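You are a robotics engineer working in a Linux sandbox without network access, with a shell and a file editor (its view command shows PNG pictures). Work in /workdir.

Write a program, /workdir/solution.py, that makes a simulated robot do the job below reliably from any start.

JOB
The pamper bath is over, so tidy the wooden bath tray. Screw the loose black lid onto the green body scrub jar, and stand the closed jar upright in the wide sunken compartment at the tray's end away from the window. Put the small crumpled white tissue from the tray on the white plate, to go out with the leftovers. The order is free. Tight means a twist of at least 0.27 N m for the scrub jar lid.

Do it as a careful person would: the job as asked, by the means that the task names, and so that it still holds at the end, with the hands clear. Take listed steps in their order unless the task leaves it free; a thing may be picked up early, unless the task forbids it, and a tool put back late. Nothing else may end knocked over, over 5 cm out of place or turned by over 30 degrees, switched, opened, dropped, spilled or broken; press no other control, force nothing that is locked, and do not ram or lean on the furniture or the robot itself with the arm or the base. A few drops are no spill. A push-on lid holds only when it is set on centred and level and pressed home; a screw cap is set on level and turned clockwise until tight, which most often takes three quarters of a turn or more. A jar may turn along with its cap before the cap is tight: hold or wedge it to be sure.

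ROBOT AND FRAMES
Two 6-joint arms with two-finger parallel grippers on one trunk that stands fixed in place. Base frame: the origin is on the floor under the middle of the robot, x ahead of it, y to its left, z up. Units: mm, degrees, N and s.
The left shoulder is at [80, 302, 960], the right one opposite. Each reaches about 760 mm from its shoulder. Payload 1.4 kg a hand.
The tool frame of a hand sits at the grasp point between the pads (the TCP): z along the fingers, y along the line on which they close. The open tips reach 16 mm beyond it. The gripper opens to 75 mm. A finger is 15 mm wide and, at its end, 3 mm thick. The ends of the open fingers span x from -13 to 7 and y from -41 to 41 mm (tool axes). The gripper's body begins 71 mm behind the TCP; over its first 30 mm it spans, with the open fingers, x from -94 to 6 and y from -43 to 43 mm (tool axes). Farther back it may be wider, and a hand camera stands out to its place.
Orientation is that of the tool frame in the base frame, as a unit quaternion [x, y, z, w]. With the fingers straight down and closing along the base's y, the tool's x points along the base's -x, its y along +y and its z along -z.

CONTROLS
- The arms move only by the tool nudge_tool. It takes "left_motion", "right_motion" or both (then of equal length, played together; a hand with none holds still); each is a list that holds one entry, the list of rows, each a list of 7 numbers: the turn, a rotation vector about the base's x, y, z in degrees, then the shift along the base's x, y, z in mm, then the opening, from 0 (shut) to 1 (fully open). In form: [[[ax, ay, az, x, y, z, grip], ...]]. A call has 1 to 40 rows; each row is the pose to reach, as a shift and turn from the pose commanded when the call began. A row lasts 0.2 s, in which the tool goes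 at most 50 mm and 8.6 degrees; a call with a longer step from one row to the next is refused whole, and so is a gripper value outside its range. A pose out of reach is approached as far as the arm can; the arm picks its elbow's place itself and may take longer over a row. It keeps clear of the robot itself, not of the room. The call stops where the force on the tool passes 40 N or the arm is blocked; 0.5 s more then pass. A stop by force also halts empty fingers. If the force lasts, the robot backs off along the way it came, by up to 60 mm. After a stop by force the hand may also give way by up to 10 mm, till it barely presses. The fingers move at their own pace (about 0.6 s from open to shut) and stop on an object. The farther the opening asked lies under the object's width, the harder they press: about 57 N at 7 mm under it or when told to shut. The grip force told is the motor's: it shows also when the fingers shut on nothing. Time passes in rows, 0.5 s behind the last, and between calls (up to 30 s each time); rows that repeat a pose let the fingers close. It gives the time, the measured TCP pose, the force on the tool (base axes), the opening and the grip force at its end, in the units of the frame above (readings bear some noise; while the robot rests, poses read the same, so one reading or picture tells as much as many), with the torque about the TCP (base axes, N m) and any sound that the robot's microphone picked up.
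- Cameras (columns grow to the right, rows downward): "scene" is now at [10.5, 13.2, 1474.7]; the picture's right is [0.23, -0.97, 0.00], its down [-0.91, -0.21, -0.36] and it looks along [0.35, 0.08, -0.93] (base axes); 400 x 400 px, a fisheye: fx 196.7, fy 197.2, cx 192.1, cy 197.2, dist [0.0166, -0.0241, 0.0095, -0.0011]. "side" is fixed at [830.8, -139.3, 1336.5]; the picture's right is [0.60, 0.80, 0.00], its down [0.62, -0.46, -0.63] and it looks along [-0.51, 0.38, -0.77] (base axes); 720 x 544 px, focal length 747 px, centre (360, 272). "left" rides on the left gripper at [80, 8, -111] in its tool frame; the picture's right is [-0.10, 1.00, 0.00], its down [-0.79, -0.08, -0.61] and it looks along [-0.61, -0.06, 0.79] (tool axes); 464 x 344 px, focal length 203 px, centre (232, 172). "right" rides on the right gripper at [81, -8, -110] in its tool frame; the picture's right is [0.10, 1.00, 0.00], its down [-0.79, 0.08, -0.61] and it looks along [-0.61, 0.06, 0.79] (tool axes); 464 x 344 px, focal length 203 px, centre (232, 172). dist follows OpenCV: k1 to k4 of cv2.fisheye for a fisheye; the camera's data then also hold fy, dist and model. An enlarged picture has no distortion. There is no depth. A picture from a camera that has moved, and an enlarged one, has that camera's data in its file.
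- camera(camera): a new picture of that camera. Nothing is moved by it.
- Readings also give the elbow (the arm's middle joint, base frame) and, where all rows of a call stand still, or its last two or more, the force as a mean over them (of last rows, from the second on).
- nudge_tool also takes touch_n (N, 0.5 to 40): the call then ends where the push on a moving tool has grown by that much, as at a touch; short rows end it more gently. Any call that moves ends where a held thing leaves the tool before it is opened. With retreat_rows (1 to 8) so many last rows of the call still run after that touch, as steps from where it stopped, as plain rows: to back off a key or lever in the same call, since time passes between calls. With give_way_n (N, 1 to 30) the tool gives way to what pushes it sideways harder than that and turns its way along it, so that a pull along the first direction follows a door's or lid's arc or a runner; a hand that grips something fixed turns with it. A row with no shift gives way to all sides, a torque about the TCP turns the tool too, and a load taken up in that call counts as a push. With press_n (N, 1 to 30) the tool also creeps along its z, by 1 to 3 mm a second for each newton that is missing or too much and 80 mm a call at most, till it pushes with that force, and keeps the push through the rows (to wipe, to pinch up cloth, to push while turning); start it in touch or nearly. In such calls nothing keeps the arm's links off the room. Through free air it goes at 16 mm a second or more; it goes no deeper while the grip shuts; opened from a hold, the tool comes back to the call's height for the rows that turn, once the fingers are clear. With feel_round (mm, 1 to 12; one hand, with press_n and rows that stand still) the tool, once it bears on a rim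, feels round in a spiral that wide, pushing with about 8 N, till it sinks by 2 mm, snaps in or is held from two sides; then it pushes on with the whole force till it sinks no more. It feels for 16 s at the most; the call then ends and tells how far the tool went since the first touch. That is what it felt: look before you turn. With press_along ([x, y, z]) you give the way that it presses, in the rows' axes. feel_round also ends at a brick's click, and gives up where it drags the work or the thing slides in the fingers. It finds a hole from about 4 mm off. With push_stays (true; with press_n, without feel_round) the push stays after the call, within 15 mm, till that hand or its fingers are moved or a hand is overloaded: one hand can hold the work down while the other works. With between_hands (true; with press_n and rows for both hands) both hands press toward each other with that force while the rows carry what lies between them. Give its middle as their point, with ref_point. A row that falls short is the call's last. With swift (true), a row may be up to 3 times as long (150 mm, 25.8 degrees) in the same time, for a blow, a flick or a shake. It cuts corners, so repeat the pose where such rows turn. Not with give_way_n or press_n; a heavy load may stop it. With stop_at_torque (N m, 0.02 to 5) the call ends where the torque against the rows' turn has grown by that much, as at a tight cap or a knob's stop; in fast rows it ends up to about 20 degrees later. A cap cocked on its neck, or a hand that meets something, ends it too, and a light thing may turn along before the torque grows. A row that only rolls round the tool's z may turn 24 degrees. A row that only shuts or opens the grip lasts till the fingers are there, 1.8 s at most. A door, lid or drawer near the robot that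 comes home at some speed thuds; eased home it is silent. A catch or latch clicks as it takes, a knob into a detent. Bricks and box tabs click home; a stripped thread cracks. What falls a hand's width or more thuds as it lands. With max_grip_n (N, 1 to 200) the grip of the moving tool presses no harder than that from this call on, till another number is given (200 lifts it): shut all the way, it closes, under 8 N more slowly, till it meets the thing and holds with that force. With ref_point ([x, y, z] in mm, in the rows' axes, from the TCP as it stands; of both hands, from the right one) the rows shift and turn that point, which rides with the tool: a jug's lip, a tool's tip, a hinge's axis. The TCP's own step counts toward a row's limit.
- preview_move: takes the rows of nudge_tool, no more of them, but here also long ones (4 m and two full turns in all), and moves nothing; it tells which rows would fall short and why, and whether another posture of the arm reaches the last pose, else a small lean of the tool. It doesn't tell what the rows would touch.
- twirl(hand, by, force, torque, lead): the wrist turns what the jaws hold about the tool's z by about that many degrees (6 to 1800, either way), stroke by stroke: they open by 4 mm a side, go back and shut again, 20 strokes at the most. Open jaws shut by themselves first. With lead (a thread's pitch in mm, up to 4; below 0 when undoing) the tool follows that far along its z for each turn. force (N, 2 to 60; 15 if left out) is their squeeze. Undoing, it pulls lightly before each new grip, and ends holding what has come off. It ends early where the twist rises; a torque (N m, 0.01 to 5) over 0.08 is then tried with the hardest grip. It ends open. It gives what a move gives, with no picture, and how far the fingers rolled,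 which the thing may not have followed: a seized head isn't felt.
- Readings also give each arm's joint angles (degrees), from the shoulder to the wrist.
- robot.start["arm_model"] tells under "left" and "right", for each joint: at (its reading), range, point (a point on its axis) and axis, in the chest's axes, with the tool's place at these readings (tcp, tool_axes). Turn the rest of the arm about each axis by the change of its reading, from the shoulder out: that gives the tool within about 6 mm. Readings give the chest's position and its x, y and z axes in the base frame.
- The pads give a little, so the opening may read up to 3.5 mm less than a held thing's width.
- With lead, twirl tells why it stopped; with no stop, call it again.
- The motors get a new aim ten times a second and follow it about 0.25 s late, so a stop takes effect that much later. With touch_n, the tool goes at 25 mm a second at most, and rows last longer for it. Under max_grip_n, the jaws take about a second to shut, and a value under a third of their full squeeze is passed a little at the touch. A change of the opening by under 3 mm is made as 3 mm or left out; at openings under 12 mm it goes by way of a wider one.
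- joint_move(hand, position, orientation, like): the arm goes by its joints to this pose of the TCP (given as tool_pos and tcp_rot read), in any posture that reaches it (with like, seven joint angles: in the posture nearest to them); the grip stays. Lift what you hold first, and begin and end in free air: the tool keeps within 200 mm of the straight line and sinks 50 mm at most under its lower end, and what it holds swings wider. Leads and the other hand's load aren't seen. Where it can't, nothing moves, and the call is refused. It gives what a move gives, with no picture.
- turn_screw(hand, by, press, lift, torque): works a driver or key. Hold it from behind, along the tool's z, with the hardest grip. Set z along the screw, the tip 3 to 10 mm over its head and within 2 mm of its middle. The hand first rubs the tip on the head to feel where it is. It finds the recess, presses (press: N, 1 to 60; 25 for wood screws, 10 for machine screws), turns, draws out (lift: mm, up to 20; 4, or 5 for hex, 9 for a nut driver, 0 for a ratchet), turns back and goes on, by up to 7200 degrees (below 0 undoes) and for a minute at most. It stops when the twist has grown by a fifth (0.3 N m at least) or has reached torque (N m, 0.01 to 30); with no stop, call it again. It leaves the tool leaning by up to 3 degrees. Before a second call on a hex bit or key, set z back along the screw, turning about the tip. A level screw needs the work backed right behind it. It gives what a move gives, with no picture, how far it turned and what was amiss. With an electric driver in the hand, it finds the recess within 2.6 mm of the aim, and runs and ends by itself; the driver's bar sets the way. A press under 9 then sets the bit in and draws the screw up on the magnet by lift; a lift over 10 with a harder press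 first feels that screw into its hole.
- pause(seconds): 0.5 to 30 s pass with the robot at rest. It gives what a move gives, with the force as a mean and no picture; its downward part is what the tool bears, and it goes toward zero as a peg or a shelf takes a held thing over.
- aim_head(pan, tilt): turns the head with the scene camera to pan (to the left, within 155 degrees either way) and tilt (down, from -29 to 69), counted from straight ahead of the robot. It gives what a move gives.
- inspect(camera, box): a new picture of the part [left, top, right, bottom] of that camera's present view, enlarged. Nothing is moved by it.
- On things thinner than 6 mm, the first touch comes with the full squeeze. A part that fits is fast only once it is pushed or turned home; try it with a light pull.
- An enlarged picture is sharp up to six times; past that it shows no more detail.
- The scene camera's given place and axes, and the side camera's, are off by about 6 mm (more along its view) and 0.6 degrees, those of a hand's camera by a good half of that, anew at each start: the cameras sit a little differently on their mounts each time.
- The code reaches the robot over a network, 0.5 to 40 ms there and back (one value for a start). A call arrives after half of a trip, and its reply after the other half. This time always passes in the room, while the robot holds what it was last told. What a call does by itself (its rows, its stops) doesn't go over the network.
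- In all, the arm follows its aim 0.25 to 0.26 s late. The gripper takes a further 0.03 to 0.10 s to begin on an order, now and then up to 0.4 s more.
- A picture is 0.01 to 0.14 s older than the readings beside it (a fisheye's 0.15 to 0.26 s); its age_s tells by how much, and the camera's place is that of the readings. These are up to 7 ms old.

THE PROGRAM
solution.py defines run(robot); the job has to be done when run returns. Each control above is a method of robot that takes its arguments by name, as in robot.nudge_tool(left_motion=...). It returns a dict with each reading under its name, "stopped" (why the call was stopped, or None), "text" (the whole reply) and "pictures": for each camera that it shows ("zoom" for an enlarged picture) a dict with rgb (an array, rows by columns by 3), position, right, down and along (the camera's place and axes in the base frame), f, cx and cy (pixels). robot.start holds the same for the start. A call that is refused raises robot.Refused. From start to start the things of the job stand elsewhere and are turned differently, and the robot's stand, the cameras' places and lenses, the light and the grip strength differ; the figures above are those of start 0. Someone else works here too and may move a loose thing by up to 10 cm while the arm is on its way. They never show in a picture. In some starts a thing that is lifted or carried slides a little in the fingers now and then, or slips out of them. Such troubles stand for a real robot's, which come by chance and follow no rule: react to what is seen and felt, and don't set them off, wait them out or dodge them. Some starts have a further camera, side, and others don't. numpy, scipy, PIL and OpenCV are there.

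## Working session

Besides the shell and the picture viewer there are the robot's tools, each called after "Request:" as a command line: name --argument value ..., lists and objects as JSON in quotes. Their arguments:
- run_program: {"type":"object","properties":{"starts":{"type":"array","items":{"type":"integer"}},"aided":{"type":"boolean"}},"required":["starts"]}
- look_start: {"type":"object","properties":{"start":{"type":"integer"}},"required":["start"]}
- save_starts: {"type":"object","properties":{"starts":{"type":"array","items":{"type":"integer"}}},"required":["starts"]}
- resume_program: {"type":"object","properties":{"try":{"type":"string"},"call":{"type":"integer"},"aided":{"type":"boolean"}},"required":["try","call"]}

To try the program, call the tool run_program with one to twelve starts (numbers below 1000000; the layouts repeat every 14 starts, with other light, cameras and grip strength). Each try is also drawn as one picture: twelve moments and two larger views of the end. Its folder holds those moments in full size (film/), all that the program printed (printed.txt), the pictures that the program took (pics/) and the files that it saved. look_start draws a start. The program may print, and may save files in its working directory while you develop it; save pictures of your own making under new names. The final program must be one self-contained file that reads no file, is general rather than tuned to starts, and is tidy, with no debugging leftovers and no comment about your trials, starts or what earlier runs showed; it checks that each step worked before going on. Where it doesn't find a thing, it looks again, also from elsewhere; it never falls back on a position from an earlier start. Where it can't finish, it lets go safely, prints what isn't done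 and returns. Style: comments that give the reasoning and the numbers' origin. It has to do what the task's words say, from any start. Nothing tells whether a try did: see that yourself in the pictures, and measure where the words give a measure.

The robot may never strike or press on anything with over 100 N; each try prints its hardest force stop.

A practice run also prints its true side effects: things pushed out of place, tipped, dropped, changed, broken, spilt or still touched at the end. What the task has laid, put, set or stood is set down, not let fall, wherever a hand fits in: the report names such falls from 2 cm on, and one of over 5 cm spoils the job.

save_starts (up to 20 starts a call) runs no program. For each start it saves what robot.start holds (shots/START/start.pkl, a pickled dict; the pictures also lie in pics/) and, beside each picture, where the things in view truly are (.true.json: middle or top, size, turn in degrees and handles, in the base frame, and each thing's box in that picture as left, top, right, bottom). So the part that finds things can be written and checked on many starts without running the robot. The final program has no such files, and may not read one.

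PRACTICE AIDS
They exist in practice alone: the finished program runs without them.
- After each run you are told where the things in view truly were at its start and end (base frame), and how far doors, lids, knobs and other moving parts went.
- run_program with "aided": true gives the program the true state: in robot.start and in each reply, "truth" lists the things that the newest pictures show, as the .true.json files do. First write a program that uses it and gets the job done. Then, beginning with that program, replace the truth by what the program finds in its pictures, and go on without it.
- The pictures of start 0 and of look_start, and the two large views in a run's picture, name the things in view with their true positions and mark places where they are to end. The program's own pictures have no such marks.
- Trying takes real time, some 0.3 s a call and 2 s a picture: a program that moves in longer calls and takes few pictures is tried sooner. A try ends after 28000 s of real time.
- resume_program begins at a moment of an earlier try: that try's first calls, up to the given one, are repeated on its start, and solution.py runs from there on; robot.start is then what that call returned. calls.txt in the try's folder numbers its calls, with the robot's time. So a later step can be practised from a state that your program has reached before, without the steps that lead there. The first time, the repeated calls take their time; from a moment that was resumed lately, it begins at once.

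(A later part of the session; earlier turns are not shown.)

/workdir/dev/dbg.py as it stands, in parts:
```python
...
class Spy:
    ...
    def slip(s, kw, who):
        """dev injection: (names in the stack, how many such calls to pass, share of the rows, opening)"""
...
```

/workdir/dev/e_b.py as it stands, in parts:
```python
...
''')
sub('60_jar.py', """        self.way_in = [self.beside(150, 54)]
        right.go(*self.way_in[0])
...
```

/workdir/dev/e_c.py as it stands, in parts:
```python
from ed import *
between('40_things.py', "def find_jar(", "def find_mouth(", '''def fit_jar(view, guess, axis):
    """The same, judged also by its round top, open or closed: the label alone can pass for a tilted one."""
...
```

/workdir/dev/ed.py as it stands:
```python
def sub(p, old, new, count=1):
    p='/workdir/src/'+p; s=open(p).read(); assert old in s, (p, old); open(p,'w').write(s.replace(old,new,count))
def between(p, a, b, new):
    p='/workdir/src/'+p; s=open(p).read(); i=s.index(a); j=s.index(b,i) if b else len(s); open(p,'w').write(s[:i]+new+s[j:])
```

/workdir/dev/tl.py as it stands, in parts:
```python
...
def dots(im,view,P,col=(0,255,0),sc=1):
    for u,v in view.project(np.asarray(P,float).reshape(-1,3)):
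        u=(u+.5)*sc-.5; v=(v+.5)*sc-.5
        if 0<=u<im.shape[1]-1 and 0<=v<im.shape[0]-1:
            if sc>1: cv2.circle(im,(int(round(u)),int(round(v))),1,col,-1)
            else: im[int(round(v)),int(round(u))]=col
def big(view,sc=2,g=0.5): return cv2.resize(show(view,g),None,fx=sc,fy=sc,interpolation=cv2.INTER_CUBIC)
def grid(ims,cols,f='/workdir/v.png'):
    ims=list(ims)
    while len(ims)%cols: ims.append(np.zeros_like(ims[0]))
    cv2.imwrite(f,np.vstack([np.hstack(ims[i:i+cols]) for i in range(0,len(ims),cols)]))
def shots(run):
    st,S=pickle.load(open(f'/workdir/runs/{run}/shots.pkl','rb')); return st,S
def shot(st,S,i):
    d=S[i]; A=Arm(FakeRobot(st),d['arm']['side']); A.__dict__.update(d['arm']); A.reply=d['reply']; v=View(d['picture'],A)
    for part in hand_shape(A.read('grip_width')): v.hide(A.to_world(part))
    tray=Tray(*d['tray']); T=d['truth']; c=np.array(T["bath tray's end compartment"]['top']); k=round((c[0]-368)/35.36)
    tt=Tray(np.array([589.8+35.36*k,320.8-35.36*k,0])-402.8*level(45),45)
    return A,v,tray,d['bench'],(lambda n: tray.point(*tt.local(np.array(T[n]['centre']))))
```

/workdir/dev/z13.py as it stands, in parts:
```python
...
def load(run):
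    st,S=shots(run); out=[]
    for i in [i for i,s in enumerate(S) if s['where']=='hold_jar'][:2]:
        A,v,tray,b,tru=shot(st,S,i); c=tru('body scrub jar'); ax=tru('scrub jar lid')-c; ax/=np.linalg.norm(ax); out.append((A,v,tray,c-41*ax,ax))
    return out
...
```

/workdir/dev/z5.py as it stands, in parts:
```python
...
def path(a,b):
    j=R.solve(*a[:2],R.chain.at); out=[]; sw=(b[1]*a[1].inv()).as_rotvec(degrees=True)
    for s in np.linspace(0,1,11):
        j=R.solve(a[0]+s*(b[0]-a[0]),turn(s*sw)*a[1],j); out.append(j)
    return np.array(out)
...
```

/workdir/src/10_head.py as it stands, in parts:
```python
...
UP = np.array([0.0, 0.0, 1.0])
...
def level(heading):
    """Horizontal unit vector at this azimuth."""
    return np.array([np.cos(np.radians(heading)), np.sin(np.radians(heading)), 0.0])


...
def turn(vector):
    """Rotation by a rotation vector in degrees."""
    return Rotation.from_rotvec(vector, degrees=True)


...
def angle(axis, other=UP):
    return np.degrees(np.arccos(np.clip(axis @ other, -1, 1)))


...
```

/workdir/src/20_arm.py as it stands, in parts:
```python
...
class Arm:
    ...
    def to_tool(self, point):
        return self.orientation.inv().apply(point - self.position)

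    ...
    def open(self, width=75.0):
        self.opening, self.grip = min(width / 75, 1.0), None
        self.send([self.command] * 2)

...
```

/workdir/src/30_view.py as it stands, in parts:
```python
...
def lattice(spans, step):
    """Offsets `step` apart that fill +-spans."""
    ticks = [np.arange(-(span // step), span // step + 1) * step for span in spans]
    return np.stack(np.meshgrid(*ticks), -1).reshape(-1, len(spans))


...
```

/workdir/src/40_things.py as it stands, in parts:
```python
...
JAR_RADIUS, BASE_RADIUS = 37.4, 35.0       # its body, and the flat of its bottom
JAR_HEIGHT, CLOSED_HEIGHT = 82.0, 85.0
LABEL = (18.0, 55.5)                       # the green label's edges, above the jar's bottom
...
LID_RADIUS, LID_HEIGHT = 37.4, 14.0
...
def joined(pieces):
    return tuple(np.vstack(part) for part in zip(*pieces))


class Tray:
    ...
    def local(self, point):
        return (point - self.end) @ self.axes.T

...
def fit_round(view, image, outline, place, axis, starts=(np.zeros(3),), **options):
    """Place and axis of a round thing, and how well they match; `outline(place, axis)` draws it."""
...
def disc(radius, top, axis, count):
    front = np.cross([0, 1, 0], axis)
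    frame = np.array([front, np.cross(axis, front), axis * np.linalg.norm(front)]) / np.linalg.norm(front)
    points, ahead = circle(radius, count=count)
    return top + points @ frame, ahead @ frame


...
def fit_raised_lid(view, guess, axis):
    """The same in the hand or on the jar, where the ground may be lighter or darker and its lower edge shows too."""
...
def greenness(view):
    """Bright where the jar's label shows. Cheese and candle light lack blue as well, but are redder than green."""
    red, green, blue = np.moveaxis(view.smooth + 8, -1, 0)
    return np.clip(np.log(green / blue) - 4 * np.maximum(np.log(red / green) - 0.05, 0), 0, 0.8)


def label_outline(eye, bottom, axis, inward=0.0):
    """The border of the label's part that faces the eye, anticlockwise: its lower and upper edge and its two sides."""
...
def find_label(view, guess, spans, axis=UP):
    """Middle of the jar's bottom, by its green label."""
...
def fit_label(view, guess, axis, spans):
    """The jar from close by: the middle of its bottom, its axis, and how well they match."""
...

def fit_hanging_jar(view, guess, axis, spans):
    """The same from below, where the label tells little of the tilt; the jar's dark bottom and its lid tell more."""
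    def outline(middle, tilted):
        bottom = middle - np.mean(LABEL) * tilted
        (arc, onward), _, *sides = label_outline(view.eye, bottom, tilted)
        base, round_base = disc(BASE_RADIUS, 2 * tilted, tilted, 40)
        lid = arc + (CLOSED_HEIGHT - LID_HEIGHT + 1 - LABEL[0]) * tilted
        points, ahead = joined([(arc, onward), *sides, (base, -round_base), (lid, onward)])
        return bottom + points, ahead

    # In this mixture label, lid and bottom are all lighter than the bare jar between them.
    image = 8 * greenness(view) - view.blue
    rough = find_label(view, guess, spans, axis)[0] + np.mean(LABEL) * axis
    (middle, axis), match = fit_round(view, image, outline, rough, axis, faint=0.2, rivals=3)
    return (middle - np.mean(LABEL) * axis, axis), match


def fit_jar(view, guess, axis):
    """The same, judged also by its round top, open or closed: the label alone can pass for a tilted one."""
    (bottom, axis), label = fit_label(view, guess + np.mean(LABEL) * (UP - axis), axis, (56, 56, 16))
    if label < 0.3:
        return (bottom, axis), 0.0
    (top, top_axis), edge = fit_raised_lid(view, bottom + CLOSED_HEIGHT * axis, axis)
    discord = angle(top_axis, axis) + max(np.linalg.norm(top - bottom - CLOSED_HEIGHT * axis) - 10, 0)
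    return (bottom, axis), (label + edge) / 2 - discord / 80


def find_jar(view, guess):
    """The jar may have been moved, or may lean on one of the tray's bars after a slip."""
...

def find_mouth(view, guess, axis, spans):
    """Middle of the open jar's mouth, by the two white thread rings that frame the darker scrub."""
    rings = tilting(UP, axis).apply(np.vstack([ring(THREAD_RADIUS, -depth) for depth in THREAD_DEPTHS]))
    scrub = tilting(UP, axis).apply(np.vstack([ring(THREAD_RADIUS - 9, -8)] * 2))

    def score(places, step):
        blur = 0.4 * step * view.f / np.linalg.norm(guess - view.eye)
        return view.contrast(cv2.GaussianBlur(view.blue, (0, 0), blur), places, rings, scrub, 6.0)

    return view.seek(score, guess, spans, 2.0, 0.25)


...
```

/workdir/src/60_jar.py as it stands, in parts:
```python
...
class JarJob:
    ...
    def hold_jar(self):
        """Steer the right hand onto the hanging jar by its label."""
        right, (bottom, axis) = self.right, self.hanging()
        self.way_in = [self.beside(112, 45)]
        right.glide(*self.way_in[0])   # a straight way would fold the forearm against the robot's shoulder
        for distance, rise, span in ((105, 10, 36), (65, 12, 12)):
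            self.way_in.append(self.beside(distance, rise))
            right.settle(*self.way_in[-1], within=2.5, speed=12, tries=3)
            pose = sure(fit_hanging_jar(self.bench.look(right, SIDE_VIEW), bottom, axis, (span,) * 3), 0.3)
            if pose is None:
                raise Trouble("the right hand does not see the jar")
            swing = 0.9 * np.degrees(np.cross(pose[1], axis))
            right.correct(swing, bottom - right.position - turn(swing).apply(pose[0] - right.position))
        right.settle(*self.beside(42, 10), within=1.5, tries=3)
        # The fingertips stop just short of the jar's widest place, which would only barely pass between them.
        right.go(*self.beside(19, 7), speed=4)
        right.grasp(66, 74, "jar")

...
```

```bash
cd /workdir; sed -n 1,32p runs/049_start29/printed.txt | cut -c1-170; echo ......; sed -n 14,45p runs/049_start28/printed.txt | cut -c1-170
```

```text
     find_label [-44.5 177.1 588. ] 0.56
     find_lid [ 48.  196.5 602. ] 0.83
     find_tissue [-79.2 482.3 604. ] 0.81
  [0] c12 overlook L [  8.9 188.2 768.6] h-45 w74.9 | jar [-45.3 178.2 629. ] t0 lid [ 50.2 198.7 595. ] t0
     corr [-0.3 -0.1 -2.3] [-6.1  4.9 -1.5] m0.96
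  [1] c14 see_jar L [-53.5 177.  716.4] h-46 w74.9 | jar [-45.3 178.2 629. ] t0 lid [ 50.2 198.7 595. ] t0
     corr [ 0.1 -0.1 -0.3] [-0.1 -0.3  0.5] m0.93
  [2] c15 see_jar L [-53.4 176.7 716.9] h-46 w74.9 | jar [-45.3 178.2 629. ] t0 lid [ 50.2 198.7 595. ] t0
     find_jar [-44.8 174.5 587.1] [-1.3  0.6] 0.68
     find_mouth [-46.2 174.8 668.8] 0.68
  [3] c18 take_jar L [-44.2 176.5 694.7] h-45 w74.9 | jar [-45.3 178.2 629. ] t0 lid [ 50.2 198.7 595. ] t0
     find_mouth [-45.8 173.8 669.5] 0.74
   STOP 23 work>take_jar>lift_jar>go>follow>track>send stopped in row 6 (left hand): the held thing left the tool; the commanded pose is now the 
Trouble: stopped in row 6 (left hand): the held thing left the tool; the commanded pose is now the measured one.
     find_plate [ 19.  355.8 604.8] 0.93
     find_label [-48.4 176.8 588. ] 0.50
     find_lid [ 48.3 196.5 602. ] 0.83
     find_tissue [-79.3 482.2 604. ] 0.82
  [4] c30 overlook L [  8.2 187.7 769.5] h-46 w74.6 | jar [-48.8 177.5 629. ] t0 lid [ 50.2 198.7 595. ] t0
     corr [-0.2  0.1 -2.3] [-5.4  5.5 -0.7] m0.95
  [5] c32 see_jar L [-56.  178.5 714.7] h-46 w74.6 | jar [-48.8 177.5 629. ] t0 lid [ 50.2 198.7 595. ] t0
     corr [ 0.  -0.2 -0.4] [-0.4  0.   1. ] m0.91
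  [6] c33 see_jar L [-56.3 178.2 715.7] h-46 w74.6 | jar [-48.8 177.5 629. ] t0 lid [ 50.2 198.7 595. ] t0
     find_jar [-48.9 174.8 587.6] [-0.9  1. ] 0.70
     find_mouth [-49.9 175.5 669.4] 0.67
  [7] c36 take_jar L [-49.3 175.5 694.9] h-46 w74.6 | jar [-48.8 177.5 629. ] t0 lid [ 50.2 198.7 595. ] t0
     find_mouth [-49.  173.9 670. ] 0.75
  [8] c42 lift_jar>see_held_jar L [-49.  173.7 695. ] h-45 w67.0 | jar [-50.9 176.8 649. ] t0 lid [ 50.2 198.7 595. ] t0
     fit_label dev [ 0.2 -0.2 -1.1] [0.  0.2] 0.88
   INJECT ['stand_jar', 'swing_jar', 'settle'] 0.75 up
   STOP 46 work>stand_jar>swing_jar>settle>go>follow>track>send injected: the held thing left the tool
Trouble: injected: the held thing left the tool.
......
     fit_label dev [ 0.2 -2.1 -1.3] [0.6 1.8] 0.84
   INJECT ['stand_jar', 'swing_jar', 'settle'] 0.5 up
   STOP 24 work>stand_jar>swing_jar>settle>go>follow>track>send injected: the held thing left the tool
Trouble: injected: the held thing left the tool.
     find_plate [ 22.7 365.9 604.8] 0.85
     find_label [-21.6 139.7 588. ] 0.55
     find_lid [ 51. 201. 602.] 0.58
     find_tissue [-80.  494.9 604. ] 0.73
  [5] c30 overlook L [  7.6 191.6 768.8] h-44 w74.8 | jar [-22.6 137.2 633. ] t0 lid [ 50.2 198.7 595. ] t0
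     corr [ 1.1 -3.1  2.1] [ 0.  14.4  6.4] m0.95
  [6] c32 see_jar L [-32.1 141.  715.5] h-44 w74.8 | jar [-22.6 137.2 633. ] t0 lid [ 50.2 198.7 595. ] t0
     corr [-0.  -0.3  0.2] [-3.  -2.1  0.9] m0.94
  [7] c33 see_jar L [-32.8 137.4 716.4] h-44 w74.8 | jar [-22.6 137.2 633. ] t0 lid [ 50.2 198.7 595. ] t0
     find_jar [-25.9 136.3 596.3] [-0.7  1.9] 0.66
     find_mouth [-25.6 138.1 676.8] 0.64
  [8] c36 take_jar L [-26.2 137.5 693.9] h-44 w74.8 | jar [-22.6 137.2 633. ] t0 lid [ 50.2 198.7 595. ] t0
     find_mouth [-25.2 138.4 669.8] 0.74
  [9] c42 lift_jar>see_held_jar L [-24.9 137.9 694.7] h-44 w66.8 | jar [-23.3 135.1 653. ] t1 lid [ 50.2 198.7 595. ] t0
     fit_label dev [-0.5 -2.2  0.3] [0.4 1.8] 0.91
  [10] c44 stand_jar>swing_jar L [ -1.1  88.3 695.7] h-44 w66.8 | jar [  3.5  85.6 654. ] t1 lid [ 50.2 198.7 595. ] t0
     corr [-0.2 -0.7  0.2] [-2.7 -2.7  4.9] m0.93
  [11] c45 swing_jar>see_held_jar L [ -1.1  84.5 700.6] h-44 w66.8 | jar [  3.5  85.6 654. ] t1 lid [ 50.2 198.7 595. ] t0
     fit_label dev [-0.5 -2.2  0.5] [0.2 2.1] 0.88
  [12] c54 see_jar L [ -9.4  88.8 716.7] h-44 w75.2 | jar [  4.2  87.7 611. ] t0 lid [ 50.2 198.7 595. ] t0
     corr [-0.2 -0.1 -0.1] [-0.6 -1.1  0.5] m0.92
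  [13] c55 see_jar L [ -9.1  87.6 717.1] h-44 w75.2 | jar [  4.2  87.7 611. ] t0 lid [ 50.2 198.7 595. ] t0
     find_jar [ 12.9  88.8 567.8] [-19.9  -1. ] 0.45
     find_mouth [  5.2  86.4 643.4] 0.48
  [14] c58 take_jar L [ -4.8  84.9 664.8] h-44 w75.2 | jar [  4.2  87.7 611. ] t0 lid [ 50.2 198.7 595. ] t0
     find_mouth [  2.   86.4 640.7] 0.24
Trouble: the jar is not where it was.
     find_plate [ 23.1 365.7 604.8] 0.86
```

```bash
cd /workdir && grep -n -A48 INJECT runs/049_start31/printed.txt | cut -c1-170; python3 - <<'EOF'
import pickle
T=pickle.load(open('/workdir/runs/049_start29/trace.pkl','rb'))
for t in T:
    if 19<=t['n']<=24: print(t['n'],t['time_s'],t['who'][-3:],t['left_tool_pos'],t['left_grip_width'],t['left_grip_force'],t['left_ft_force'],t['truth'].get('body scrub jar'))
EOF
```

```text
32:   INJECT ['put_lid', 'travel'] 0.5 
33-   STOP 54 work>close_jar>put_lid>travel>go>follow>track>send injected: the held thing left the tool
34-Trouble: injected: the held thing left the tool.
35-     find_plate [ 22.7 361.  604.8] 0.92
36-     find_label [ -3.5  86.5 588. ] 0.47
37-     find_label [  0.8  91.8 570. ] 0.49
38-     find_lid [ 58.5 273.8 602. ] 0.55
39-     find_tissue [-80.4 487.7 604. ] 0.81
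40-  [13] c70 overlook L [  9.7 193.6 768. ] h-45 w75.0 | jar [  0.9  89.1 611. ] t0 lid [ 10.8 192.4 751. ] t14
41-     corr [-0.6 -0.1  2.2] [-2.5  3.8  2.4] m0.81
42-  [14] c72 see_jar L [ -8.4  93.4 714.5] h-45 w75.0 | jar [  0.9  89.1 611. ] t0 lid [ -1.2  91.2 696. ] t10
43-     corr [ 0.3 -1.   0.3] [-6.3 -1.5 -1. ] m0.69
44-  [15] c73 see_jar L [-11.8  87.9 713.6] h-44 w75.0 | jar [  0.9  89.1 611. ] t0 lid [ -1.2  91.2 696. ] t10
45-     find_jar [  8.5  88.  569.3] [-19.4  -1. ] 0.49
46-     find_mouth [ -2.5  86.8 654.3] 0.42
47-     fit_raised_lid [ -7.2  87.7 644. ] [-20.6   1.9] 0.46
48-  [16] c78 take_lid_on_jar L [-41.7  88.5 659.9] h-44 w75.0 | jar [  1.6  89.8 611. ] t0 lid [-27.4  87.7 652. ] t40
49-     fit_raised_lid [-35.4  88.8 656.3] [-36.2  -3.1] 0.64
50-  [17] c91 take_lid_on_jar>see_held_lid L [-34.   91.5 664.5] h-44 w73.4 | jar [  1.6  89.8 611. ] t0 lid [-21.   91.2 655. ] t34
51-     fit_raised_lid dev [ 7.9 -0.1  4. ] [-13.   -2.9] 0.63
52-  [18] c93 lift_jar>see_held_jar L [-17.7  95.9 719.3] h-44 w73.4 | jar [  1.6  89.8 611. ] t0 lid [ -3.3  94.8 710. ] t38
53-     fit_label dev [-12.6  -7.6  -1.2] [0. 0.] 0.00
54-Trouble: the jar does not hang in the hand.
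55-     find_plate [ 22.  361.3 604.8] 0.92
56-     find_label [ -3.3  86.7 588. ] 0.47
57-     find_label [  0.8  91.8 570. ] 0.48
58-     find_lid [ -8.5 196.2 602. ] 0.82
59-     find_tissue [-80.4 487.8 604. ] 0.81
60-  [19] c107 overlook L [  8.3 193.1 765.4] h-45 w75.0 | jar [  1.6  89.8 611. ] t0 lid [ -8.3 195.9 595. ] t0
61-     corr [-0.7 -0.2  2.2] [-3.1  5.   2.9] m0.92
62-  [20] c109 see_jar L [ -8.2  94.4 714.8] h-45 w75.0 | jar [  1.6  89.8 611. ] t0 lid [ -8.3 195.9 595. ] t0
63-     corr [ 0.2 -0.5  0.3] [-3.9 -1.9  0.4] m0.92
64-  [21] c110 see_jar L [ -9.6  90.3 715.2] h-44 w75.0 | jar [  1.6  89.8 611. ] t0 lid [ -8.3 195.9 595. ] t0
65-     find_jar [  0.9  86.1 569. ] [-0.8  2.3] 0.57
66-     find_mouth [ -1.2  88.3 653.8] 0.72
67-  [22] c113 take_lid L [-37.8 193.9 671.5] h-45 w75.0 | jar [  1.6  89.8 611. ] t0 lid [ -8.3 195.9 595. ] t0
68-     corr [-0.4  0.7 -0.9] [1.1 1.5 2.2] m0.74
69-  [23] c114 take_lid>see_lid L [-38.1 195.8 673.7] h-45 w75.0 | jar [  1.6  89.8 611. ] t0 lid [ -8.3 195.9 595. ] t0
70-     fit_lying_lid [-12.4 196.8 604.6] [0.6 0.7] 0.80
71-  [24] c118 take_lid>see_lid L [-41.3 195.6 627.7] h-45 w75.0 | jar [  1.6  89.8 611. ] t0 lid [ -8.3 195.9 595. ] t0
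72-     fit_lying_lid [-11.8 196.1 602. ] [0.1 0.6] 0.75
73-  [25] c125 take_lid>see_lid L [-10.  196.2 607.6] h-45 w73.6 | jar [  1.6  89.8 611. ] t0 lid [  1.6 195.9 595. ] t0
74-     fit_lying_lid [ -1.1 196.5 601.5] [0.  0.8] 0.62
75-  [26] c129 put_lid>see_held_lid L [ 29.5  89.5 693. ] h-45 w73.6 | jar [  1.6  89.8 611. ] t0 lid [ 41.2  88.4 678. ] t0
76-     fit_raised_lid dev [0.4 0.1 0.1] [0.9 0.7] 0.73
77-  [27] c130 put_lid L [ 29.5  89.5 693. ] h-45 w73.6 | jar [  1.6  89.8 611. ] t0 lid [ 41.2  88.4 678. ] t0
78-     corr [ 0.4 -0.5  0.6] [-2.3 -2.1  0.5] m0.93
79-     find_mouth [ -1.6  87.9 653.8] 0.79
80-  [28] c137 put_lid>see_held_lid L [ -7.8  88.7 663.3] h-45 w73.6 | jar [  4.4  88.4 611. ] t1 lid [  5.1  89.1 651. ] t1
19 27.0 ['follow', 'track', 'send'] [395.3, 192.1, 690.9] 74.9 0.0 [-0.6, 1.3, 1.7] {'name': 'body scrub jar', 'centre': [399.0, 194.0, 629.0], 'size': [74.0, 72.0, 82.0], 'yaw': -128.0, 'tilt': 0, 'foot_top_z': [588.0, 670.0]}
20 29.1 ['follow', 'track', 'send'] [396.0, 192.4, 672.3] 74.9 0.1 [-2.1, 0.5, 1.8] {'name': 'body scrub jar', 'centre': [399.0, 194.0, 629.0], 'size': [74.0, 72.0, 82.0], 'yaw': -128.0, 'tilt': 0, 'foot_top_z': [588.0, 670.0]}
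21 31.2 ['take_jar', 'grasp', 'send'] [396.3, 192.0, 672.2] 68.2 6.0 [-2.5, 0.5, 3.3] {'name': 'body scrub jar', 'centre': [399.0, 194.0, 629.0], 'size': [74.0, 72.0, 82.0], 'yaw': -128.0, 'tilt': 0, 'foot_top_z': [588.0, 670.0]}
22 32.1 ['take_jar', 'grasp', 'send'] [396.4, 191.7, 672.6] 67.2 49.4 [-2.5, -0.1, 4.1] {'name': 'body scrub jar', 'centre': [399.0, 194.0, 629.0], 'size': [74.0, 72.0, 82.0], 'yaw': -128.0, 'tilt': 0, 'foot_top_z': [588.0, 670.0]}
23 34.3 ['follow', 'track', 'send'] [402.2, 190.3, 698.4] 0.0 42.4 [-1.9, -0.3, 1.0] {'name': 'body scrub jar', 'centre': [396.0, 196.0, 629.0], 'size': [74.0, 72.0, 82.0], 'yaw': -125.0, 'tilt': 0, 'foot_top_z': [588.0, 670.0]}
24 37.9 ['follow', 'track', 'send'] [391.0, 201.6, 757.0] 0.0 41.9 [2.4, -1.1, -2.6] {'name': 'body scrub jar', 'centre': [396.0, 196.0, 629.0], 'size': [74.0, 72.0, 82.0], 'yaw': -125.0, 'tilt': 0, 'foot_top_z': [588.0, 670.0]}
```

```bash
cd /workdir/dev && cat > z16.py <<'EOF'
from tl import *
ims=[]
for run,i in (('049_start28',13),('049_start31',15)):
    st,S=shots(run); A,v,tray,b,tru=shot(st,S,i)
    g=b['jar']
    (bot,ax),lab=fit_label(v,g,UP,(56,56,16)); (top,ta),e=fit_raised_lid(v,bot+85*ax,ax)
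    print(tray.local(g),tray.local(bot),ax*57,lab,tray.local(top),ta*57,e,fit_jar(v,g,UP)[1],find_mouth(v,g+82*UP,UP,(10,10,8))[1])
    im=big(v,1,0.42); dots(im,v,bot+joined(label_outline(v.eye,bot,ax))[0],(0,0,255),1.001); dots(im,v,disc(37,top,ta,48)[0],(255,0,0),1.001); ims.append(im)
grid(ims,2)
EOF
python3 z16.py
```

```text
[ -0.8  88.2 570. ] [  0.4  86.4 580.2] [-1.2  3.3 56.9] 0.48214285714285715 [  8.7  86.3 643.7] [-2.3  1.9 56.9] 0.7384615384615385 0.4002059128059124 0.7068061828613281
[  0.8  91.8 570. ] [  0.   85.5 567.7] [ 1.   1.9 57. ] 0.5892857142857143 [  3.4  86.3 651.2] [-5.9  8.1 56.1] 0.4461538461538462 0.3994151120100443 0.4613538185755412
```

View /workdir/v.png

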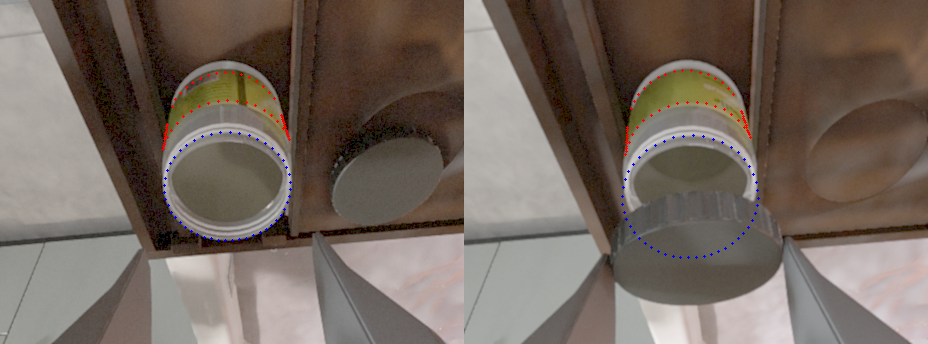

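```bash
cd /workdir/dev && cat > /tmp/e.py <<'EOF'
from ed import *
sub('40_things.py','''    return (bottom, axis), (label + edge) / 2 - discord / 80
''','''    mouth = find_mouth(view, bottom + JAR_HEIGHT * axis, axis, (10, 10, 12))[1]
    return (bottom, axis), (label + max(mouth, edge - discord / 40)) / 2
''')
EOF
PYTHONPATH=. python3 /tmp/e.py; cat > z17.py <<'EOF'
from tl import *
from multiprocessing import Pool
def one(run):
    st,S=shots(run); out=[]
    for i,s in enumerate(S):
        if s['where']=='see_jar' and i and S[i-1]['where']=='see_jar' and s['picture']['f']>250:
            A,v,tray,b,tru=shot(st,S,i); c=tru('body scrub jar'); t=s['truth']['body scrub jar']['tilt']; cap=np.linalg.norm(tru('scrub jar lid')-c)<48
            t0=time.time(); up=fit_jar(v,b['jar'],UP); (bot,ax),m=find_jar(v,b['jar']); a=ax if angle(ax)>8 else UP
            mo=find_mouth(v,bot+82*a,a,(10,10,8))[1]; mo2=find_mouth(v,bot+82*a,a,(10,10,14))[1]
            out.append((run,i,cap,t,round(angle(ax)),round(up[1],2),round(m,2),round(mo,2),round(mo2,2),tray.axes@(bot+41*ax-c),round(time.time()-t0,1)))
    return out
runs=[d.split('/')[-1] for r in sys.argv[1:] for d in sorted(glob.glob(f'/workdir/runs/{r}_start*'))]
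with Pool(2) as p: R=sum(p.map(one,runs),[])
for cap in (False,True):
    X=[r for r in R if r[2]==cap and r[3]<6]
    print('capped',cap,len(X),'up score pct',np.percentile([r[5] for r in X],(0,5,25,50)).round(2).tolist(),'mouth',np.percentile([r[7] for r in X],(0,5,50,95,100)).round(2).tolist(),np.percentile([r[8] for r in X],(0,5,50,95,100)).round(2).tolist(),'tilt',np.percentile([r[4] for r in X],(50,90,100)))
for r in R:
    if r[3]>=6 or r[4]>6 or r[5]<0.48 or (not r[2] and r[7]<0.55) or (r[2] and r[8]>0.3): print(*r)
EOF
time python3 z17.py 042 045 049
```

```text
capped False 66 up score pct [0.49, 0.57, 0.64, 0.67] mouth [0.46, 0.58, 0.68, 0.73, 0.76] [0.46, 0.58, 0.68, 0.73, 0.76] tilt [2. 3. 4.]
capped True 30 up score pct [0.37, 0.41, 0.53, 0.56] mouth [0.12, 0.12, 0.18, 0.21, 0.37] [0.13, 0.13, 0.19, 0.26, 0.37] tilt [ 2. 10. 24.]
042_start10 2 False 0 2 0.66 0.66 0.54 0.54 [-1.3 -1.1  1.2] 3.1
042_start15 23 False 89 1 0.0 0.0 0.15 0.15 [-319.2  310.6  569.2] 1.9
042_start15 25 False 89 0 0.0 0.0 0.07 0.09 [-383.5  556.   583.8] 1.1
042_start15 27 False 89 0 0.0 0.0 0.33 0.33 [-328.1  526.9  581.2] 1.1
042_start15 30 False 89 0 0.0 0.0 0.14 0.14 [-319.7  310.4  570.5] 1.7
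042_start15 32 False 89 0 0.0 0.0 0.08 0.1 [-389.6  546.8  597.2] 1.2
042_start15 34 False 89 0 0.0 0.0 0.32 0.31 [-332.9  522.2  590.5] 1.2
042_start15 37 False 89 0 0.0 0.0 0.15 0.15 [-321.2  310.3  571. ] 2.1
042_start15 39 False 89 0 0.0 0.0 0.11 0.26 [-387.4  580.4  604. ] 1.2
042_start15 41 False 89 0 0.0 0.0 0.24 0.24 [-338.9  527.5  596. ] 1.2
042_start15 44 False 89 1 0.0 0.0 0.14 0.16 [-321.9  312.5  572.2] 2.0
042_start15 46 False 89 0 0.0 0.0 0.07 0.07 [-378.6  554.2  582.8] 1.2
042_start15 48 False 89 0 0.0 0.0 0.33 0.33 [-336.2  518.8  605. ] 1.2
042_start15 51 False 89 1 0.0 0.0 0.15 0.15 [-321.1  310.4  570.7] 1.9
042_start15 53 False 89 0 0.0 0.0 0.05 0.07 [-384.1  549.5  597.8] 1.2
042_start15 55 False 89 0 0.0 0.0 0.13 0.13 [-254.2  464.7  573.2] 1.1
042_start18 27 True 0 9 0.49 0.49 0.18 0.18 [ 0.9 -3.3  8.6] 10.7
045_start15 24 True 0 24 0.37 0.39 0.37 0.37 [-65.1 -34.6  -3.9] 8.8
045_start27 24 True 0 3 0.47 0.47 0.18 0.21 [ 0.7 -2.1 -5.2] 2.5
049_start28 33 True 0 3 0.44 0.44 0.18 0.19 [-3.8 -0.8  2.8] 10.8
049_start29 11 False 23 22 0.44 0.64 0.61 0.61 [ 3.  -2.7 -7.7] 10.1
049_start31 15 False 0 2 0.52 0.52 0.46 0.46 [-1.3 -2.2 -2.3] 2.6
049_start31 37 True 0 21 0.38 0.38 0.17 0.21 [ -2.2  -3.3 -12.5] 5.9
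049_start32 30 True 0 10 0.59 0.59 0.19 0.3 [-2.8 -1.7 11.3] 8.5
049_start32 37 True 0 10 0.55 0.55 0.2 0.2 [-2.7 -1.3 11. ] 11.3
049_start32 44 True 0 2 0.46 0.46 0.2 0.2 [-3.7 -1.6  1.9] 4.6
049_start33 19 True 71 30 0.0 0.29 0.13 0.13 [15.  20.5 13.4] 4.7
049_start33 21 True 71 25 0.33 0.33 0.09 0.12 [ 20.6   2.8 -29. ] 9.9
049_start33 23 True 71 0 0.0 0.0 0.27 0.28 [28.2 37.2 15. ] 1.5
049_start33 25 True 71 0 0.0 0.0 0.18 0.19 [136.  187.6  36.5] 1.4
049_start33 28 True 71 27 0.0 0.34 0.37 0.37 [55.3 15.3 10.4] 5.5
049_start33 30 True 71 27 0.28 0.34 0.14 0.13 [ 18.3  -0.5 -19.3] 7.7
049_start33 32 True 71 4 0.0 0.0 0.15 0.15 [-5.1 78.5 32.7] 1.3
049_start33 34 True 71 2 0.0 0.0 0.2 0.21 [132.1 183.7  34.7] 1.2
049_start33 37 True 71 25 0.0 0.34 0.15 0.16 [ 22.   26.6 -19.9] 5.6
049_start33 39 True 71 26 0.33 0.36 0.13 0.14 [ 18.   -0.1 -19.8] 6.7
049_start33 41 True 71 6 0.0 0.0 0.11 0.11 [ 3.1 67.3  8.8] 1.3
049_start33 43 True 71 1 0.0 0.0 0.19 0.2 [140.1 189.8  31.7] 1.2
049_start33 46 True 71 21 0.23 0.26 0.14 0.14 [-7.8  2.6 21.7] 6.8
049_start33 48 True 71 26 0.31 0.38 0.1 0.11 [ 21.    1.8 -27.4] 7.2
049_start33 50 True 71 0 0.0 0.0 0.15 0.15 [-17.1  80.4  29. ] 1.5
049_start33 52 True 71 0 0.0 0.0 0.2 0.2 [131.7 183.9  32.5] 1.2
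049_start33 55 True 71 26 0.0 0.33 0.15 0.16 [ 19.9  27.  -16.1] 4.5
049_start33 57 True 71 30 0.32 0.36 0.23 0.23 [5.  0.7 6.6] 8.2
049_start33 59 True 71 1 0.0 0.0 0.27 0.34 [26.6 33.5 21.7] 2.0
049_start33 61 True 71 1 0.0 0.0 0.2 0.21 [131.9 183.2  32. ] 1.1
real	3m47.394s
user	6m16.527s
sys	0m8.048s
```

```bash
cd /workdir/dev && cat > z16.py <<'EOF'
from tl import *
ims=[]
for run,i in (('045_start15',24),('049_start31',37),('049_start32',30),('042_start18',27),('049_start28',33),('045_start27',24)):
    st,S=shots(run); A,v,tray,b,tru=shot(st,S,i)
    g=b['jar']
    (bot,ax),lab=fit_label(v,g,UP,(56,56,16)); (top,ta),e=fit_raised_lid(v,bot+85*ax,ax)
    print(tray.local(tru('body scrub jar')),tray.local(bot),ax*57,round(lab,2),tray.local(top),ta*57,round(e,2),round(fit_jar(v,g,UP)[1],2))
    im=big(v,1,0.42); dots(im,v,bot+joined(label_outline(v.eye,bot,ax))[0],(0,0,255),1.001); dots(im,v,disc(37,top,ta,48)[0],(255,0,0),1.001); ims.append(im)
grid(ims,3)
EOF
python3 z16.py
```

```text
[  2.1  89.8 611. ] [  4.7  86.1 561.4] [-0.4  0.6 57. ] 0.55 [ -3.6  88.3 661.8] [-5.3  1.6 56.7] 0.47 0.37
[  1.6  89.8 611. ] [  1.9  85.3 565.6] [ 1.7  2.2 56.9] 0.48 [ -4.3  89.1 663.8] [-3.8  2.7 56.8] 0.52 0.38
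[  3.7  87.7 611. ] [  7.6  83.2 581.9] [-3.9  9.2 56.1] 0.79 [ -2.3  86.4 662.3] [ 2.   6.2 56.6] 0.56 0.59
[ -1.9  87.7 611. ] [  5.2  82.7 579.1] [-4.5  7.8 56.3] 0.43 [ -6.7  84.6 654.9] [-4.3  5.3 56.6] 0.62 0.49
[  4.9  88.4 611. ] [  2.7  86.6 572.9] [-0.5  2.5 56.9] 0.54 [ -4.7  88.4 659.2] [-6.6  9.6 55.8] 0.58 0.44
[  1.4  90.5 611. ] [  3.2  86.8 564.9] [ 0.5  2.7 56.9] 0.57 [ -4.8  88.8 662.2] [-2.8  4.9 56.7] 0.57 0.47
```

View /workdir/v.png

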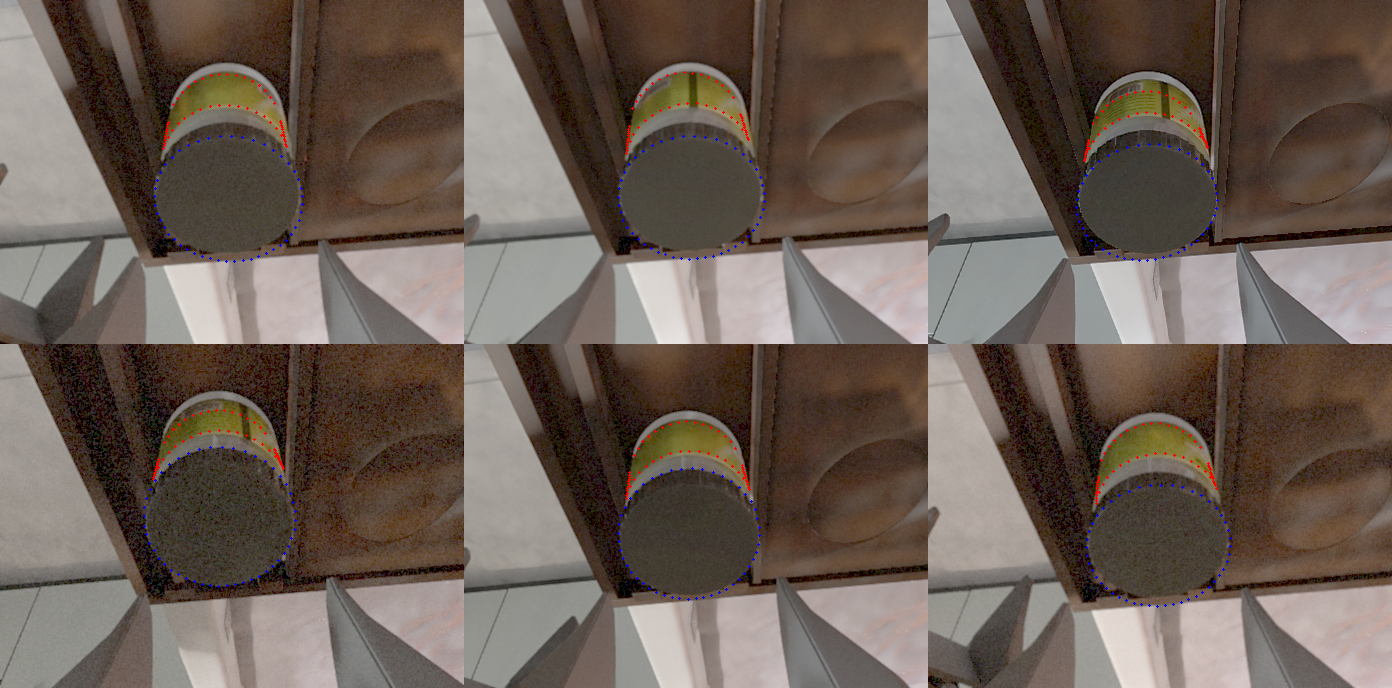

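```bash
cd /workdir/dev && cat > z18.py <<'EOF'
from tl import *
from multiprocessing import Pool
def fit_closed(view, guess, axis, spans, H=86.0, base=True):
    def outline(middle, tilted):
        bottom = middle - 50 * tilted
        (arc, onward), *rest = label_outline(view.eye, bottom, tilted)
        top, round_top = disc(LID_RADIUS, H * tilted, tilted, 40)
        pieces=[(arc, onward), *rest, (arc + (H - LID_HEIGHT + 1 - LABEL[0]) * tilted, onward), (top, -round_top)]
        if base: pieces.append((arc + (2 - LABEL[0]) * tilted, -onward))
        points, ahead = joined(pieces)
        return bottom + points, ahead
    image = 8 * greenness(view) - view.blue
    rough = find_label(view, guess, spans, axis)[0] + 50 * axis
    (middle, axis), match = fit_round(view, image, outline, rough, axis, [np.array([0,0,z]) for z in (-8,0,8)], faint=0.2, rivals=3)
    return (middle - 50 * axis, axis), match
def load():
    import os
    if os.path.exists('/workdir/dev/jarshots.pkl'): return pickle.load(open('/workdir/dev/jarshots.pkl','rb'))
    out=[]
    for run in [d.split('/')[-1] for r in ('042','045','049') for d in sorted(glob.glob(f'/workdir/runs/{r}_start*'))]:
        st,S=shots(run)
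        for i,s in enumerate(S):
            if s['where']=='see_jar' and i and S[i-1]['where']=='see_jar' and s['picture']['f']>250:
                A,v,tray,b,tru=shot(st,S,i); c=tru('body scrub jar'); l=tru('scrub jar lid'); t=s['truth']['body scrub jar']['tilt']; cap=np.linalg.norm(l-c)<48
                if t<80 and not (t>60 and i>22): out.append((run,i,cap,t,c,b['jar'],v,tray))
    pickle.dump(out,open('/workdir/dev/jarshots.pkl','wb')); return out
D=load()
def one(k):
    run,i,cap,t,c,g,v,tray=D[k]
    (bot,ax),m=fit_closed(v,g,UP,(56,56,16),*ARGS)
    return np.r_[cap,t,angle(ax),m*100,tray.axes@(bot+41*ax-c),(tray.axes@ax*57)[:2]]
if __name__=='__main__':
  for ARGS in eval(sys.argv[1]):
    ks=[k for k,d in enumerate(D) if d[2] or k%4==0]
    with Pool(2) as p: R=np.array(p.map(one,ks))
    C=R[(R[:,0]==1)&(R[:,1]<6)]; O=R[R[:,0]==0]
    print(ARGS,'closed tilt',np.percentile(C[:,2],(50,90,100)),'match',np.percentile(C[:,3],(0,10,50)),'err',C[:,4:].mean(0),C[:,4:].std(0),'open match',np.percentile(O[:,3],(50,100)),'lying',R[R[:,1]>60][:,3])
EOF
time python3 z18.py "[(86,True),(86,False),(84,True)]"
```

```text
(86, True) closed tilt [1.3 1.8 2. ] match [50.8 56.2 62.5] err [-1.9 -1.6  0.6 -1.3  0.2] [1.6 0.8 1.9 0.4 0.2] open match [47.7 55.5] lying [22.7 29.1]
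(86, False) closed tilt [0.9 1.4 1.5] match [50.  57.9 66. ] err [-2.3 -1.6  0.5 -0.7  0.2] [1.7 0.9 1.7 0.4 0.5] open match [45.5 56.2] lying [28.6 29.1]
(84, True) closed tilt [1.  1.6 1.7] match [48.4 51.3 57.4] err [-2.7 -1.5  3.  -1.   0. ] [1.7 0.8 1.6 0.5 0.3] open match [47.7 54.7] lying [25.8 26.6]
real	1m5.082s
user	1m57.020s
sys	0m5.526s
```

```bash
cd /workdir/dev && cat > z19.py <<'EOF'
from tl import *
from multiprocessing import Pool
import z18, z13
def fit_any(view, guess, axis, spans, upper=True, H=85.0):
    def outline(middle, tilted):
        bottom = middle - H / 2 * tilted
        (arc, onward), up, *rest = label_outline(view.eye, bottom, tilted)
        end, round_end = disc(LID_RADIUS, H * tilted, tilted, 40) if above else disc(BASE_RADIUS, 2 * tilted, tilted, 40)
        pieces=[(arc, onward), *rest, (arc + (H - LID_HEIGHT + 1 - LABEL[0]) * tilted, onward), (end, -round_end)]
        if upper: pieces.append(up)
        points, ahead = joined(pieces)
        return bottom + points, ahead
    above=(view.eye-guess)@axis>H/2
    image = 8 * greenness(view) - view.blue
    rough,lab = find_label(view, guess, spans, axis); rough=rough + H/2 * axis
    (middle, axis), match = fit_round(view, image, outline, rough, axis, [np.array([0,0,z]) for z in (-8,0,8)], faint=0.2, rivals=3)
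    return (middle - H/2 * axis, axis), match, lab
D=z18.D
def one(k):
    run,i,cap,t,c,g,v,tray=D[k]
    (bot,ax),m,lab=fit_any(v,g,UP,(56,56,16)); a=ax if angle(ax)>8 else UP
    return np.r_[cap,t,angle(ax),m*100,lab*100,tray.axes@(bot+41*ax-c),(tray.axes@ax*57)[:2],100*find_mouth(v,bot+82*a,a,(10,10,8))[1]]
def two(args):
    run,upper=args; R=[]
    for A,v,tray,bot,ax in z13.load(run):
        (fb,fa),m,lab=fit_any(v,bot,ax,(30,)*3,upper)
        sw=np.degrees(np.cross(fa,ax)); total=(turn(sw)*A.skew).as_rotvec(degrees=True)
        R.append(np.r_[total@level(158),total@level(68),m*100,lab*100,tray.axes@(fb-bot)])
    return R
def three(run):
    st,S=shots(run); R=[]
    for i,s in enumerate(S):
        if s['where']=='see_held_jar':
            A,v,tray,b,tru=shot(st,S,i); c=tru('body scrub jar'); l=tru('scrub jar lid'); cap=np.linalg.norm(l-c)<48
            ax=(l-c)/np.linalg.norm(l-c) if cap else UP
            (b1,a1),m1=fit_label(v,c-41*ax,ax,(16,16,12)); (b2,a2),m2,lab=fit_any(v,c-41*ax,ax,(16,16,12))
            R.append(np.r_[cap,m1*100,m2*100,lab*100,angle(a1,ax),angle(a2,ax),A.to_tool(b2)-A.to_tool(b1)])
    return R
if __name__=='__main__':
  with Pool(2) as p:
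    R=np.array(p.map(one,[k for k,d in enumerate(D) if d[3]>2 or k%2==0]))
    for cap in (0,1):
        C=R[(R[:,0]==cap)&(R[:,1]<=2)]; print('cap',cap,len(C)); print(np.percentile(C[:,2:],(0,50,100),axis=0))
    print(R[R[:,1]>2])
    runs=[f'045_start{s}' for s in (14,15,17,23,24,25,26,27)]
    for upper in (False,True):
        R=np.array(p.map(two,[(r,upper) for r in runs])); print('upper',upper); print(np.median(R,0)); print(R.std(0))
    R=np.array(sum(p.map(three,runs[:5]),[]))
    for cap in (0,1): print('held',cap); print(np.percentile(R[R[:,0]==cap][:,1:],(0,50,100),axis=0))
EOF
time python3 z19.py
```

```text
cap 0 35
[[  0.3  36.6  37.8  -2.9  -3.7 -12.6  -3.7  -0.8  46.1]
 [  2.5  44.6  58.2  -0.4  -1.4  -5.6  -2.2   0.7  68.8]
 [  4.1  57.1  75.8   4.    0.9  -2.4   0.1   2.1  75.1]]
cap 1 14
[[ 0.3 52.7 38.  -5.1 -2.4  0.1 -0.9 -1.1  8.3]
 [ 0.8 65.2 48.4 -3.8 -1.4  2.5 -0.4  0.2 18. ]
 [ 1.3 74.1 62.8  1.4 -0.3  5.4  0.3  0.7 20. ]]
[[  0.   23.    5.5  27.7  34.6   1.6   2.1  -2.2  -3.8  -3.9  14.1]
 [  1.   71.    1.   26.8  22.3  20.6  12.7 -42.    0.9   0.4  20.2]
 [  1.   71.    6.   30.1  25.   33.2  25.5  -3.1  -5.2  -2.9   8.7]]
upper False
[[ 5.9 -1.1 58.9 49.3 -8.7  8.3  8.8]
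 [ 5.3 -0.8 50.5 51.  -0.5  1.5  7.4]]
[[ 2.1  1.3  6.2  3.9  9.6  6.5 12.7]
 [ 2.5  1.3  2.8  8.4  3.7  6.8  3.2]]
upper True
[[ 6.  -1.2 60.7 49.3 -8.4  7.7  8.9]
 [ 4.9 -1.3 45.1 51.  -1.1  0.8  7.5]]
[[ 2.1  1.4  6.1  3.9  9.5  6.5 12.7]
 [ 2.1  1.2  3.7  8.4  4.   6.9  2.8]]
held 0
[[73.2 41.6 59.9  0.6  0.5 -3.1 -0.  -0.1]
 [83.9 46.4 70.9  1.1  2.2 -1.1  0.3  4.7]
 [89.3 51.5 75.6  2.1  3.3  1.3  1.1 13.2]]
held 1
[[71.4 45.1 66.2  0.3  0.2 -1.9 -1.3 -4.4]
 [85.7 55.  73.8  1.4  1.1  0.5 -0.1 -1.9]
 [98.2 69.6 81.7  3.5  3.9  1.8  0.7  6.7]]
real	0m49.825s
user	1m29.425s
sys	0m1.548s
```

```bash
cd /workdir/dev && cat > /tmp/e.py <<'EOF'
from ed import *
between('40_things.py','def fit_hanging_jar','def find_mouth','''def fit_closed_jar(view, guess, axis, spans):
    """The same for the closed jar: its lid, and the end that faces the eye, tell its tilt much better."""
    half = CLOSED_HEIGHT / 2
    radius, height = (LID_RADIUS, CLOSED_HEIGHT) if (view.eye - guess) @ axis > half else (BASE_RADIUS, 2.0)

    def outline(middle, tilted):
        bottom = middle - half * tilted
        label = label_outline(view.eye, bottom, tilted)
        lid = label[0][0] + (CLOSED_HEIGHT - LID_HEIGHT + 1 - LABEL[0]) * tilted
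        end, round_end = disc(radius, height * tilted, tilted, 40)
        points, ahead = joined([*label, (lid, label[0][1]), (end, -round_end)])
        return bottom + points, ahead

    # In this mixture the bare jar is darkest, then come its lid and its bottom, the wood, and the label.
    image = 8 * greenness(view) - view.blue
    rough = find_label(view, guess, spans, axis)[0] + half * axis
    (middle, axis), match = fit_round(view, image, outline, rough, axis, lattice((0, 0, 8), 8.0), faint=0.2, rivals=3)
    return (middle - half * axis, axis), match


def fit_jar(view, guess, axis):
    """Bottom and axis of the standing jar, and whether its lid is on."""
    for fit in (fit_label, fit_closed_jar):
        (bottom, tilted), match = fit(view, guess + np.mean(LABEL) * (UP - axis), axis, (56, 56, 16))
        rim, mouth = find_mouth(view, bottom + JAR_HEIGHT * tilted, tilted, (10, 10, 12))
        if mouth > 0.42:
            return (rim - JAR_HEIGHT * tilted, tilted, False), (match + mouth) / 2
    return (bottom, tilted, True), match


def find_jar(view, guess):
    """The jar may have been moved, or may lean on one of the tray's bars after a slip."""
    best = fit_jar(view, guess, UP)
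    if best[1] < 0.45 or angle(best[0][1]) > 8:
        for heading in range(0, 360, 45):
            best = max(best, fit_jar(view, guess, turn(25 * level(heading)).apply(UP)), key=lambda pair: pair[1])
    return best


''')
sub('60_jar.py','fit_hanging_jar','fit_closed_jar')
EOF
PYTHONPATH=. python3 /tmp/e.py; sed -i 's/fit_hanging_jar/fit_closed_jar/' dbg.py; cat > z20.py <<'EOF'
from tl import *
from multiprocessing import Pool
import z18
D=z18.D
def one(k):
    run,i,cap,t,c,g,v,tray=D[k]; t0=time.time()
    (bot,ax,cp),m=find_jar(v,g)
    return np.r_[cap,t,cp,angle(ax),m*100,tray.axes@(bot+41*ax-c),time.time()-t0]
if __name__=='__main__':
  with Pool(2) as p: R=np.array(p.map(one,range(len(D))))
  for cap in (0,1):
    C=R[(R[:,0]==cap)&(R[:,1]<=2)]; print('cap',cap,len(C)); print(np.percentile(C[:,2:],(0,50,100),axis=0))
  print(R[R[:,1]>2])
  for run in [d.split('/')[-1] for r in ('042','045','049') for d in sorted(glob.glob(f'/workdir/runs/{r}_start*'))]:
    st,S=shots(run)
    for i,s in enumerate(S):
        if s['where']=='take_lid_on_jar':
            A,v,tray,b,tru=shot(st,S,i); l=tru('scrub jar lid')+7*UP
            (top,ax),m=fit_raised_lid(v,l+[2,-3,3],UP); (bot,a2),m2=fit_closed_jar(v,l+[2,-3,3]-85*UP,UP,(16,16,12))
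            print(run,i,s['truth']['scrub jar lid']['tilt'],l[2],tray.axes@(top-l),round(angle(ax)),round(m,2),'|',tray.axes@(bot+85*a2-l),round(angle(a2)),round(m2,2))
EOF
time python3 z20.py
```

```text
cap 0 66
[[ 0.   0.5 49.4 -4.9 -4.8 -4.2  0.1]
 [ 0.   1.9 67.4 -1.8 -1.7  0.4  0.2]
 [ 0.   3.5 77.7  3.1  2.9  3.8  0.4]]
cap 1 30
[[ 1.   0.3 48.2 -5.1 -3.4 -1.8  0.6]
 [ 1.   0.8 63.8 -3.2 -1.4  2.   1. ]
 [ 1.   1.4 78.6  1.4  0.1  5.3  1.6]]
[[  0.   23.    0.   22.   63.6   0.1  -4.1  -2.4  11.1]
 [  1.   71.    1.   25.2  34.8  12.1  24.1  -0.2  15.6]
 [  1.   71.    1.   28.9  33.3  19.6   3.7 -29.   13.1]]
042_start12 9 0 602.0 [0.4 3.5 0.5] 3 0.57 | [22.  12.7 18.3] 2 0.23
042_start14 24 0 655.0 [-4.3 -1.7  0. ] 1 0.76 | [ 1.1 -1.3 -4.7] 4 0.54
042_start18 28 0 654.0 [-2.4  0.  -2.8] 1 0.88 | [ 1.9  1.7 -6.4] 3 0.51
042_start23 9 0 602.0 [ 2.1 -6.6 -1. ] 3 0.62 | [30.6  2.1 17.2] 7 0.21
042_start23 28 0 656.0 [-0.5 -2.3 -0.7] 1 0.69 | [-0.8 -1.8 -1.9] 1 0.4
049_start31 16 40 659.0 [-7.2  0.5  2.3] 12 0.17 | [26.2  2.8 -8.2] 4 0.35
049_start32 20 0 655.0 [-4.1 -0.2  3.2] 1 0.72 | [ 0.8  0.1 -3.6] 2 0.51
049_start32 31 0 654.0 [-3.   2.1  1.5] 1 0.82 | [ 2.7  1.9 -4.1] 2 0.55
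049_start32 38 0 654.0 [-3.   2.5  1.7] 1 0.69 | [ 4.1  2.3 -5.4] 3 0.54
real	1m13.451s
user	1m39.464s
sys	0m3.476s
```

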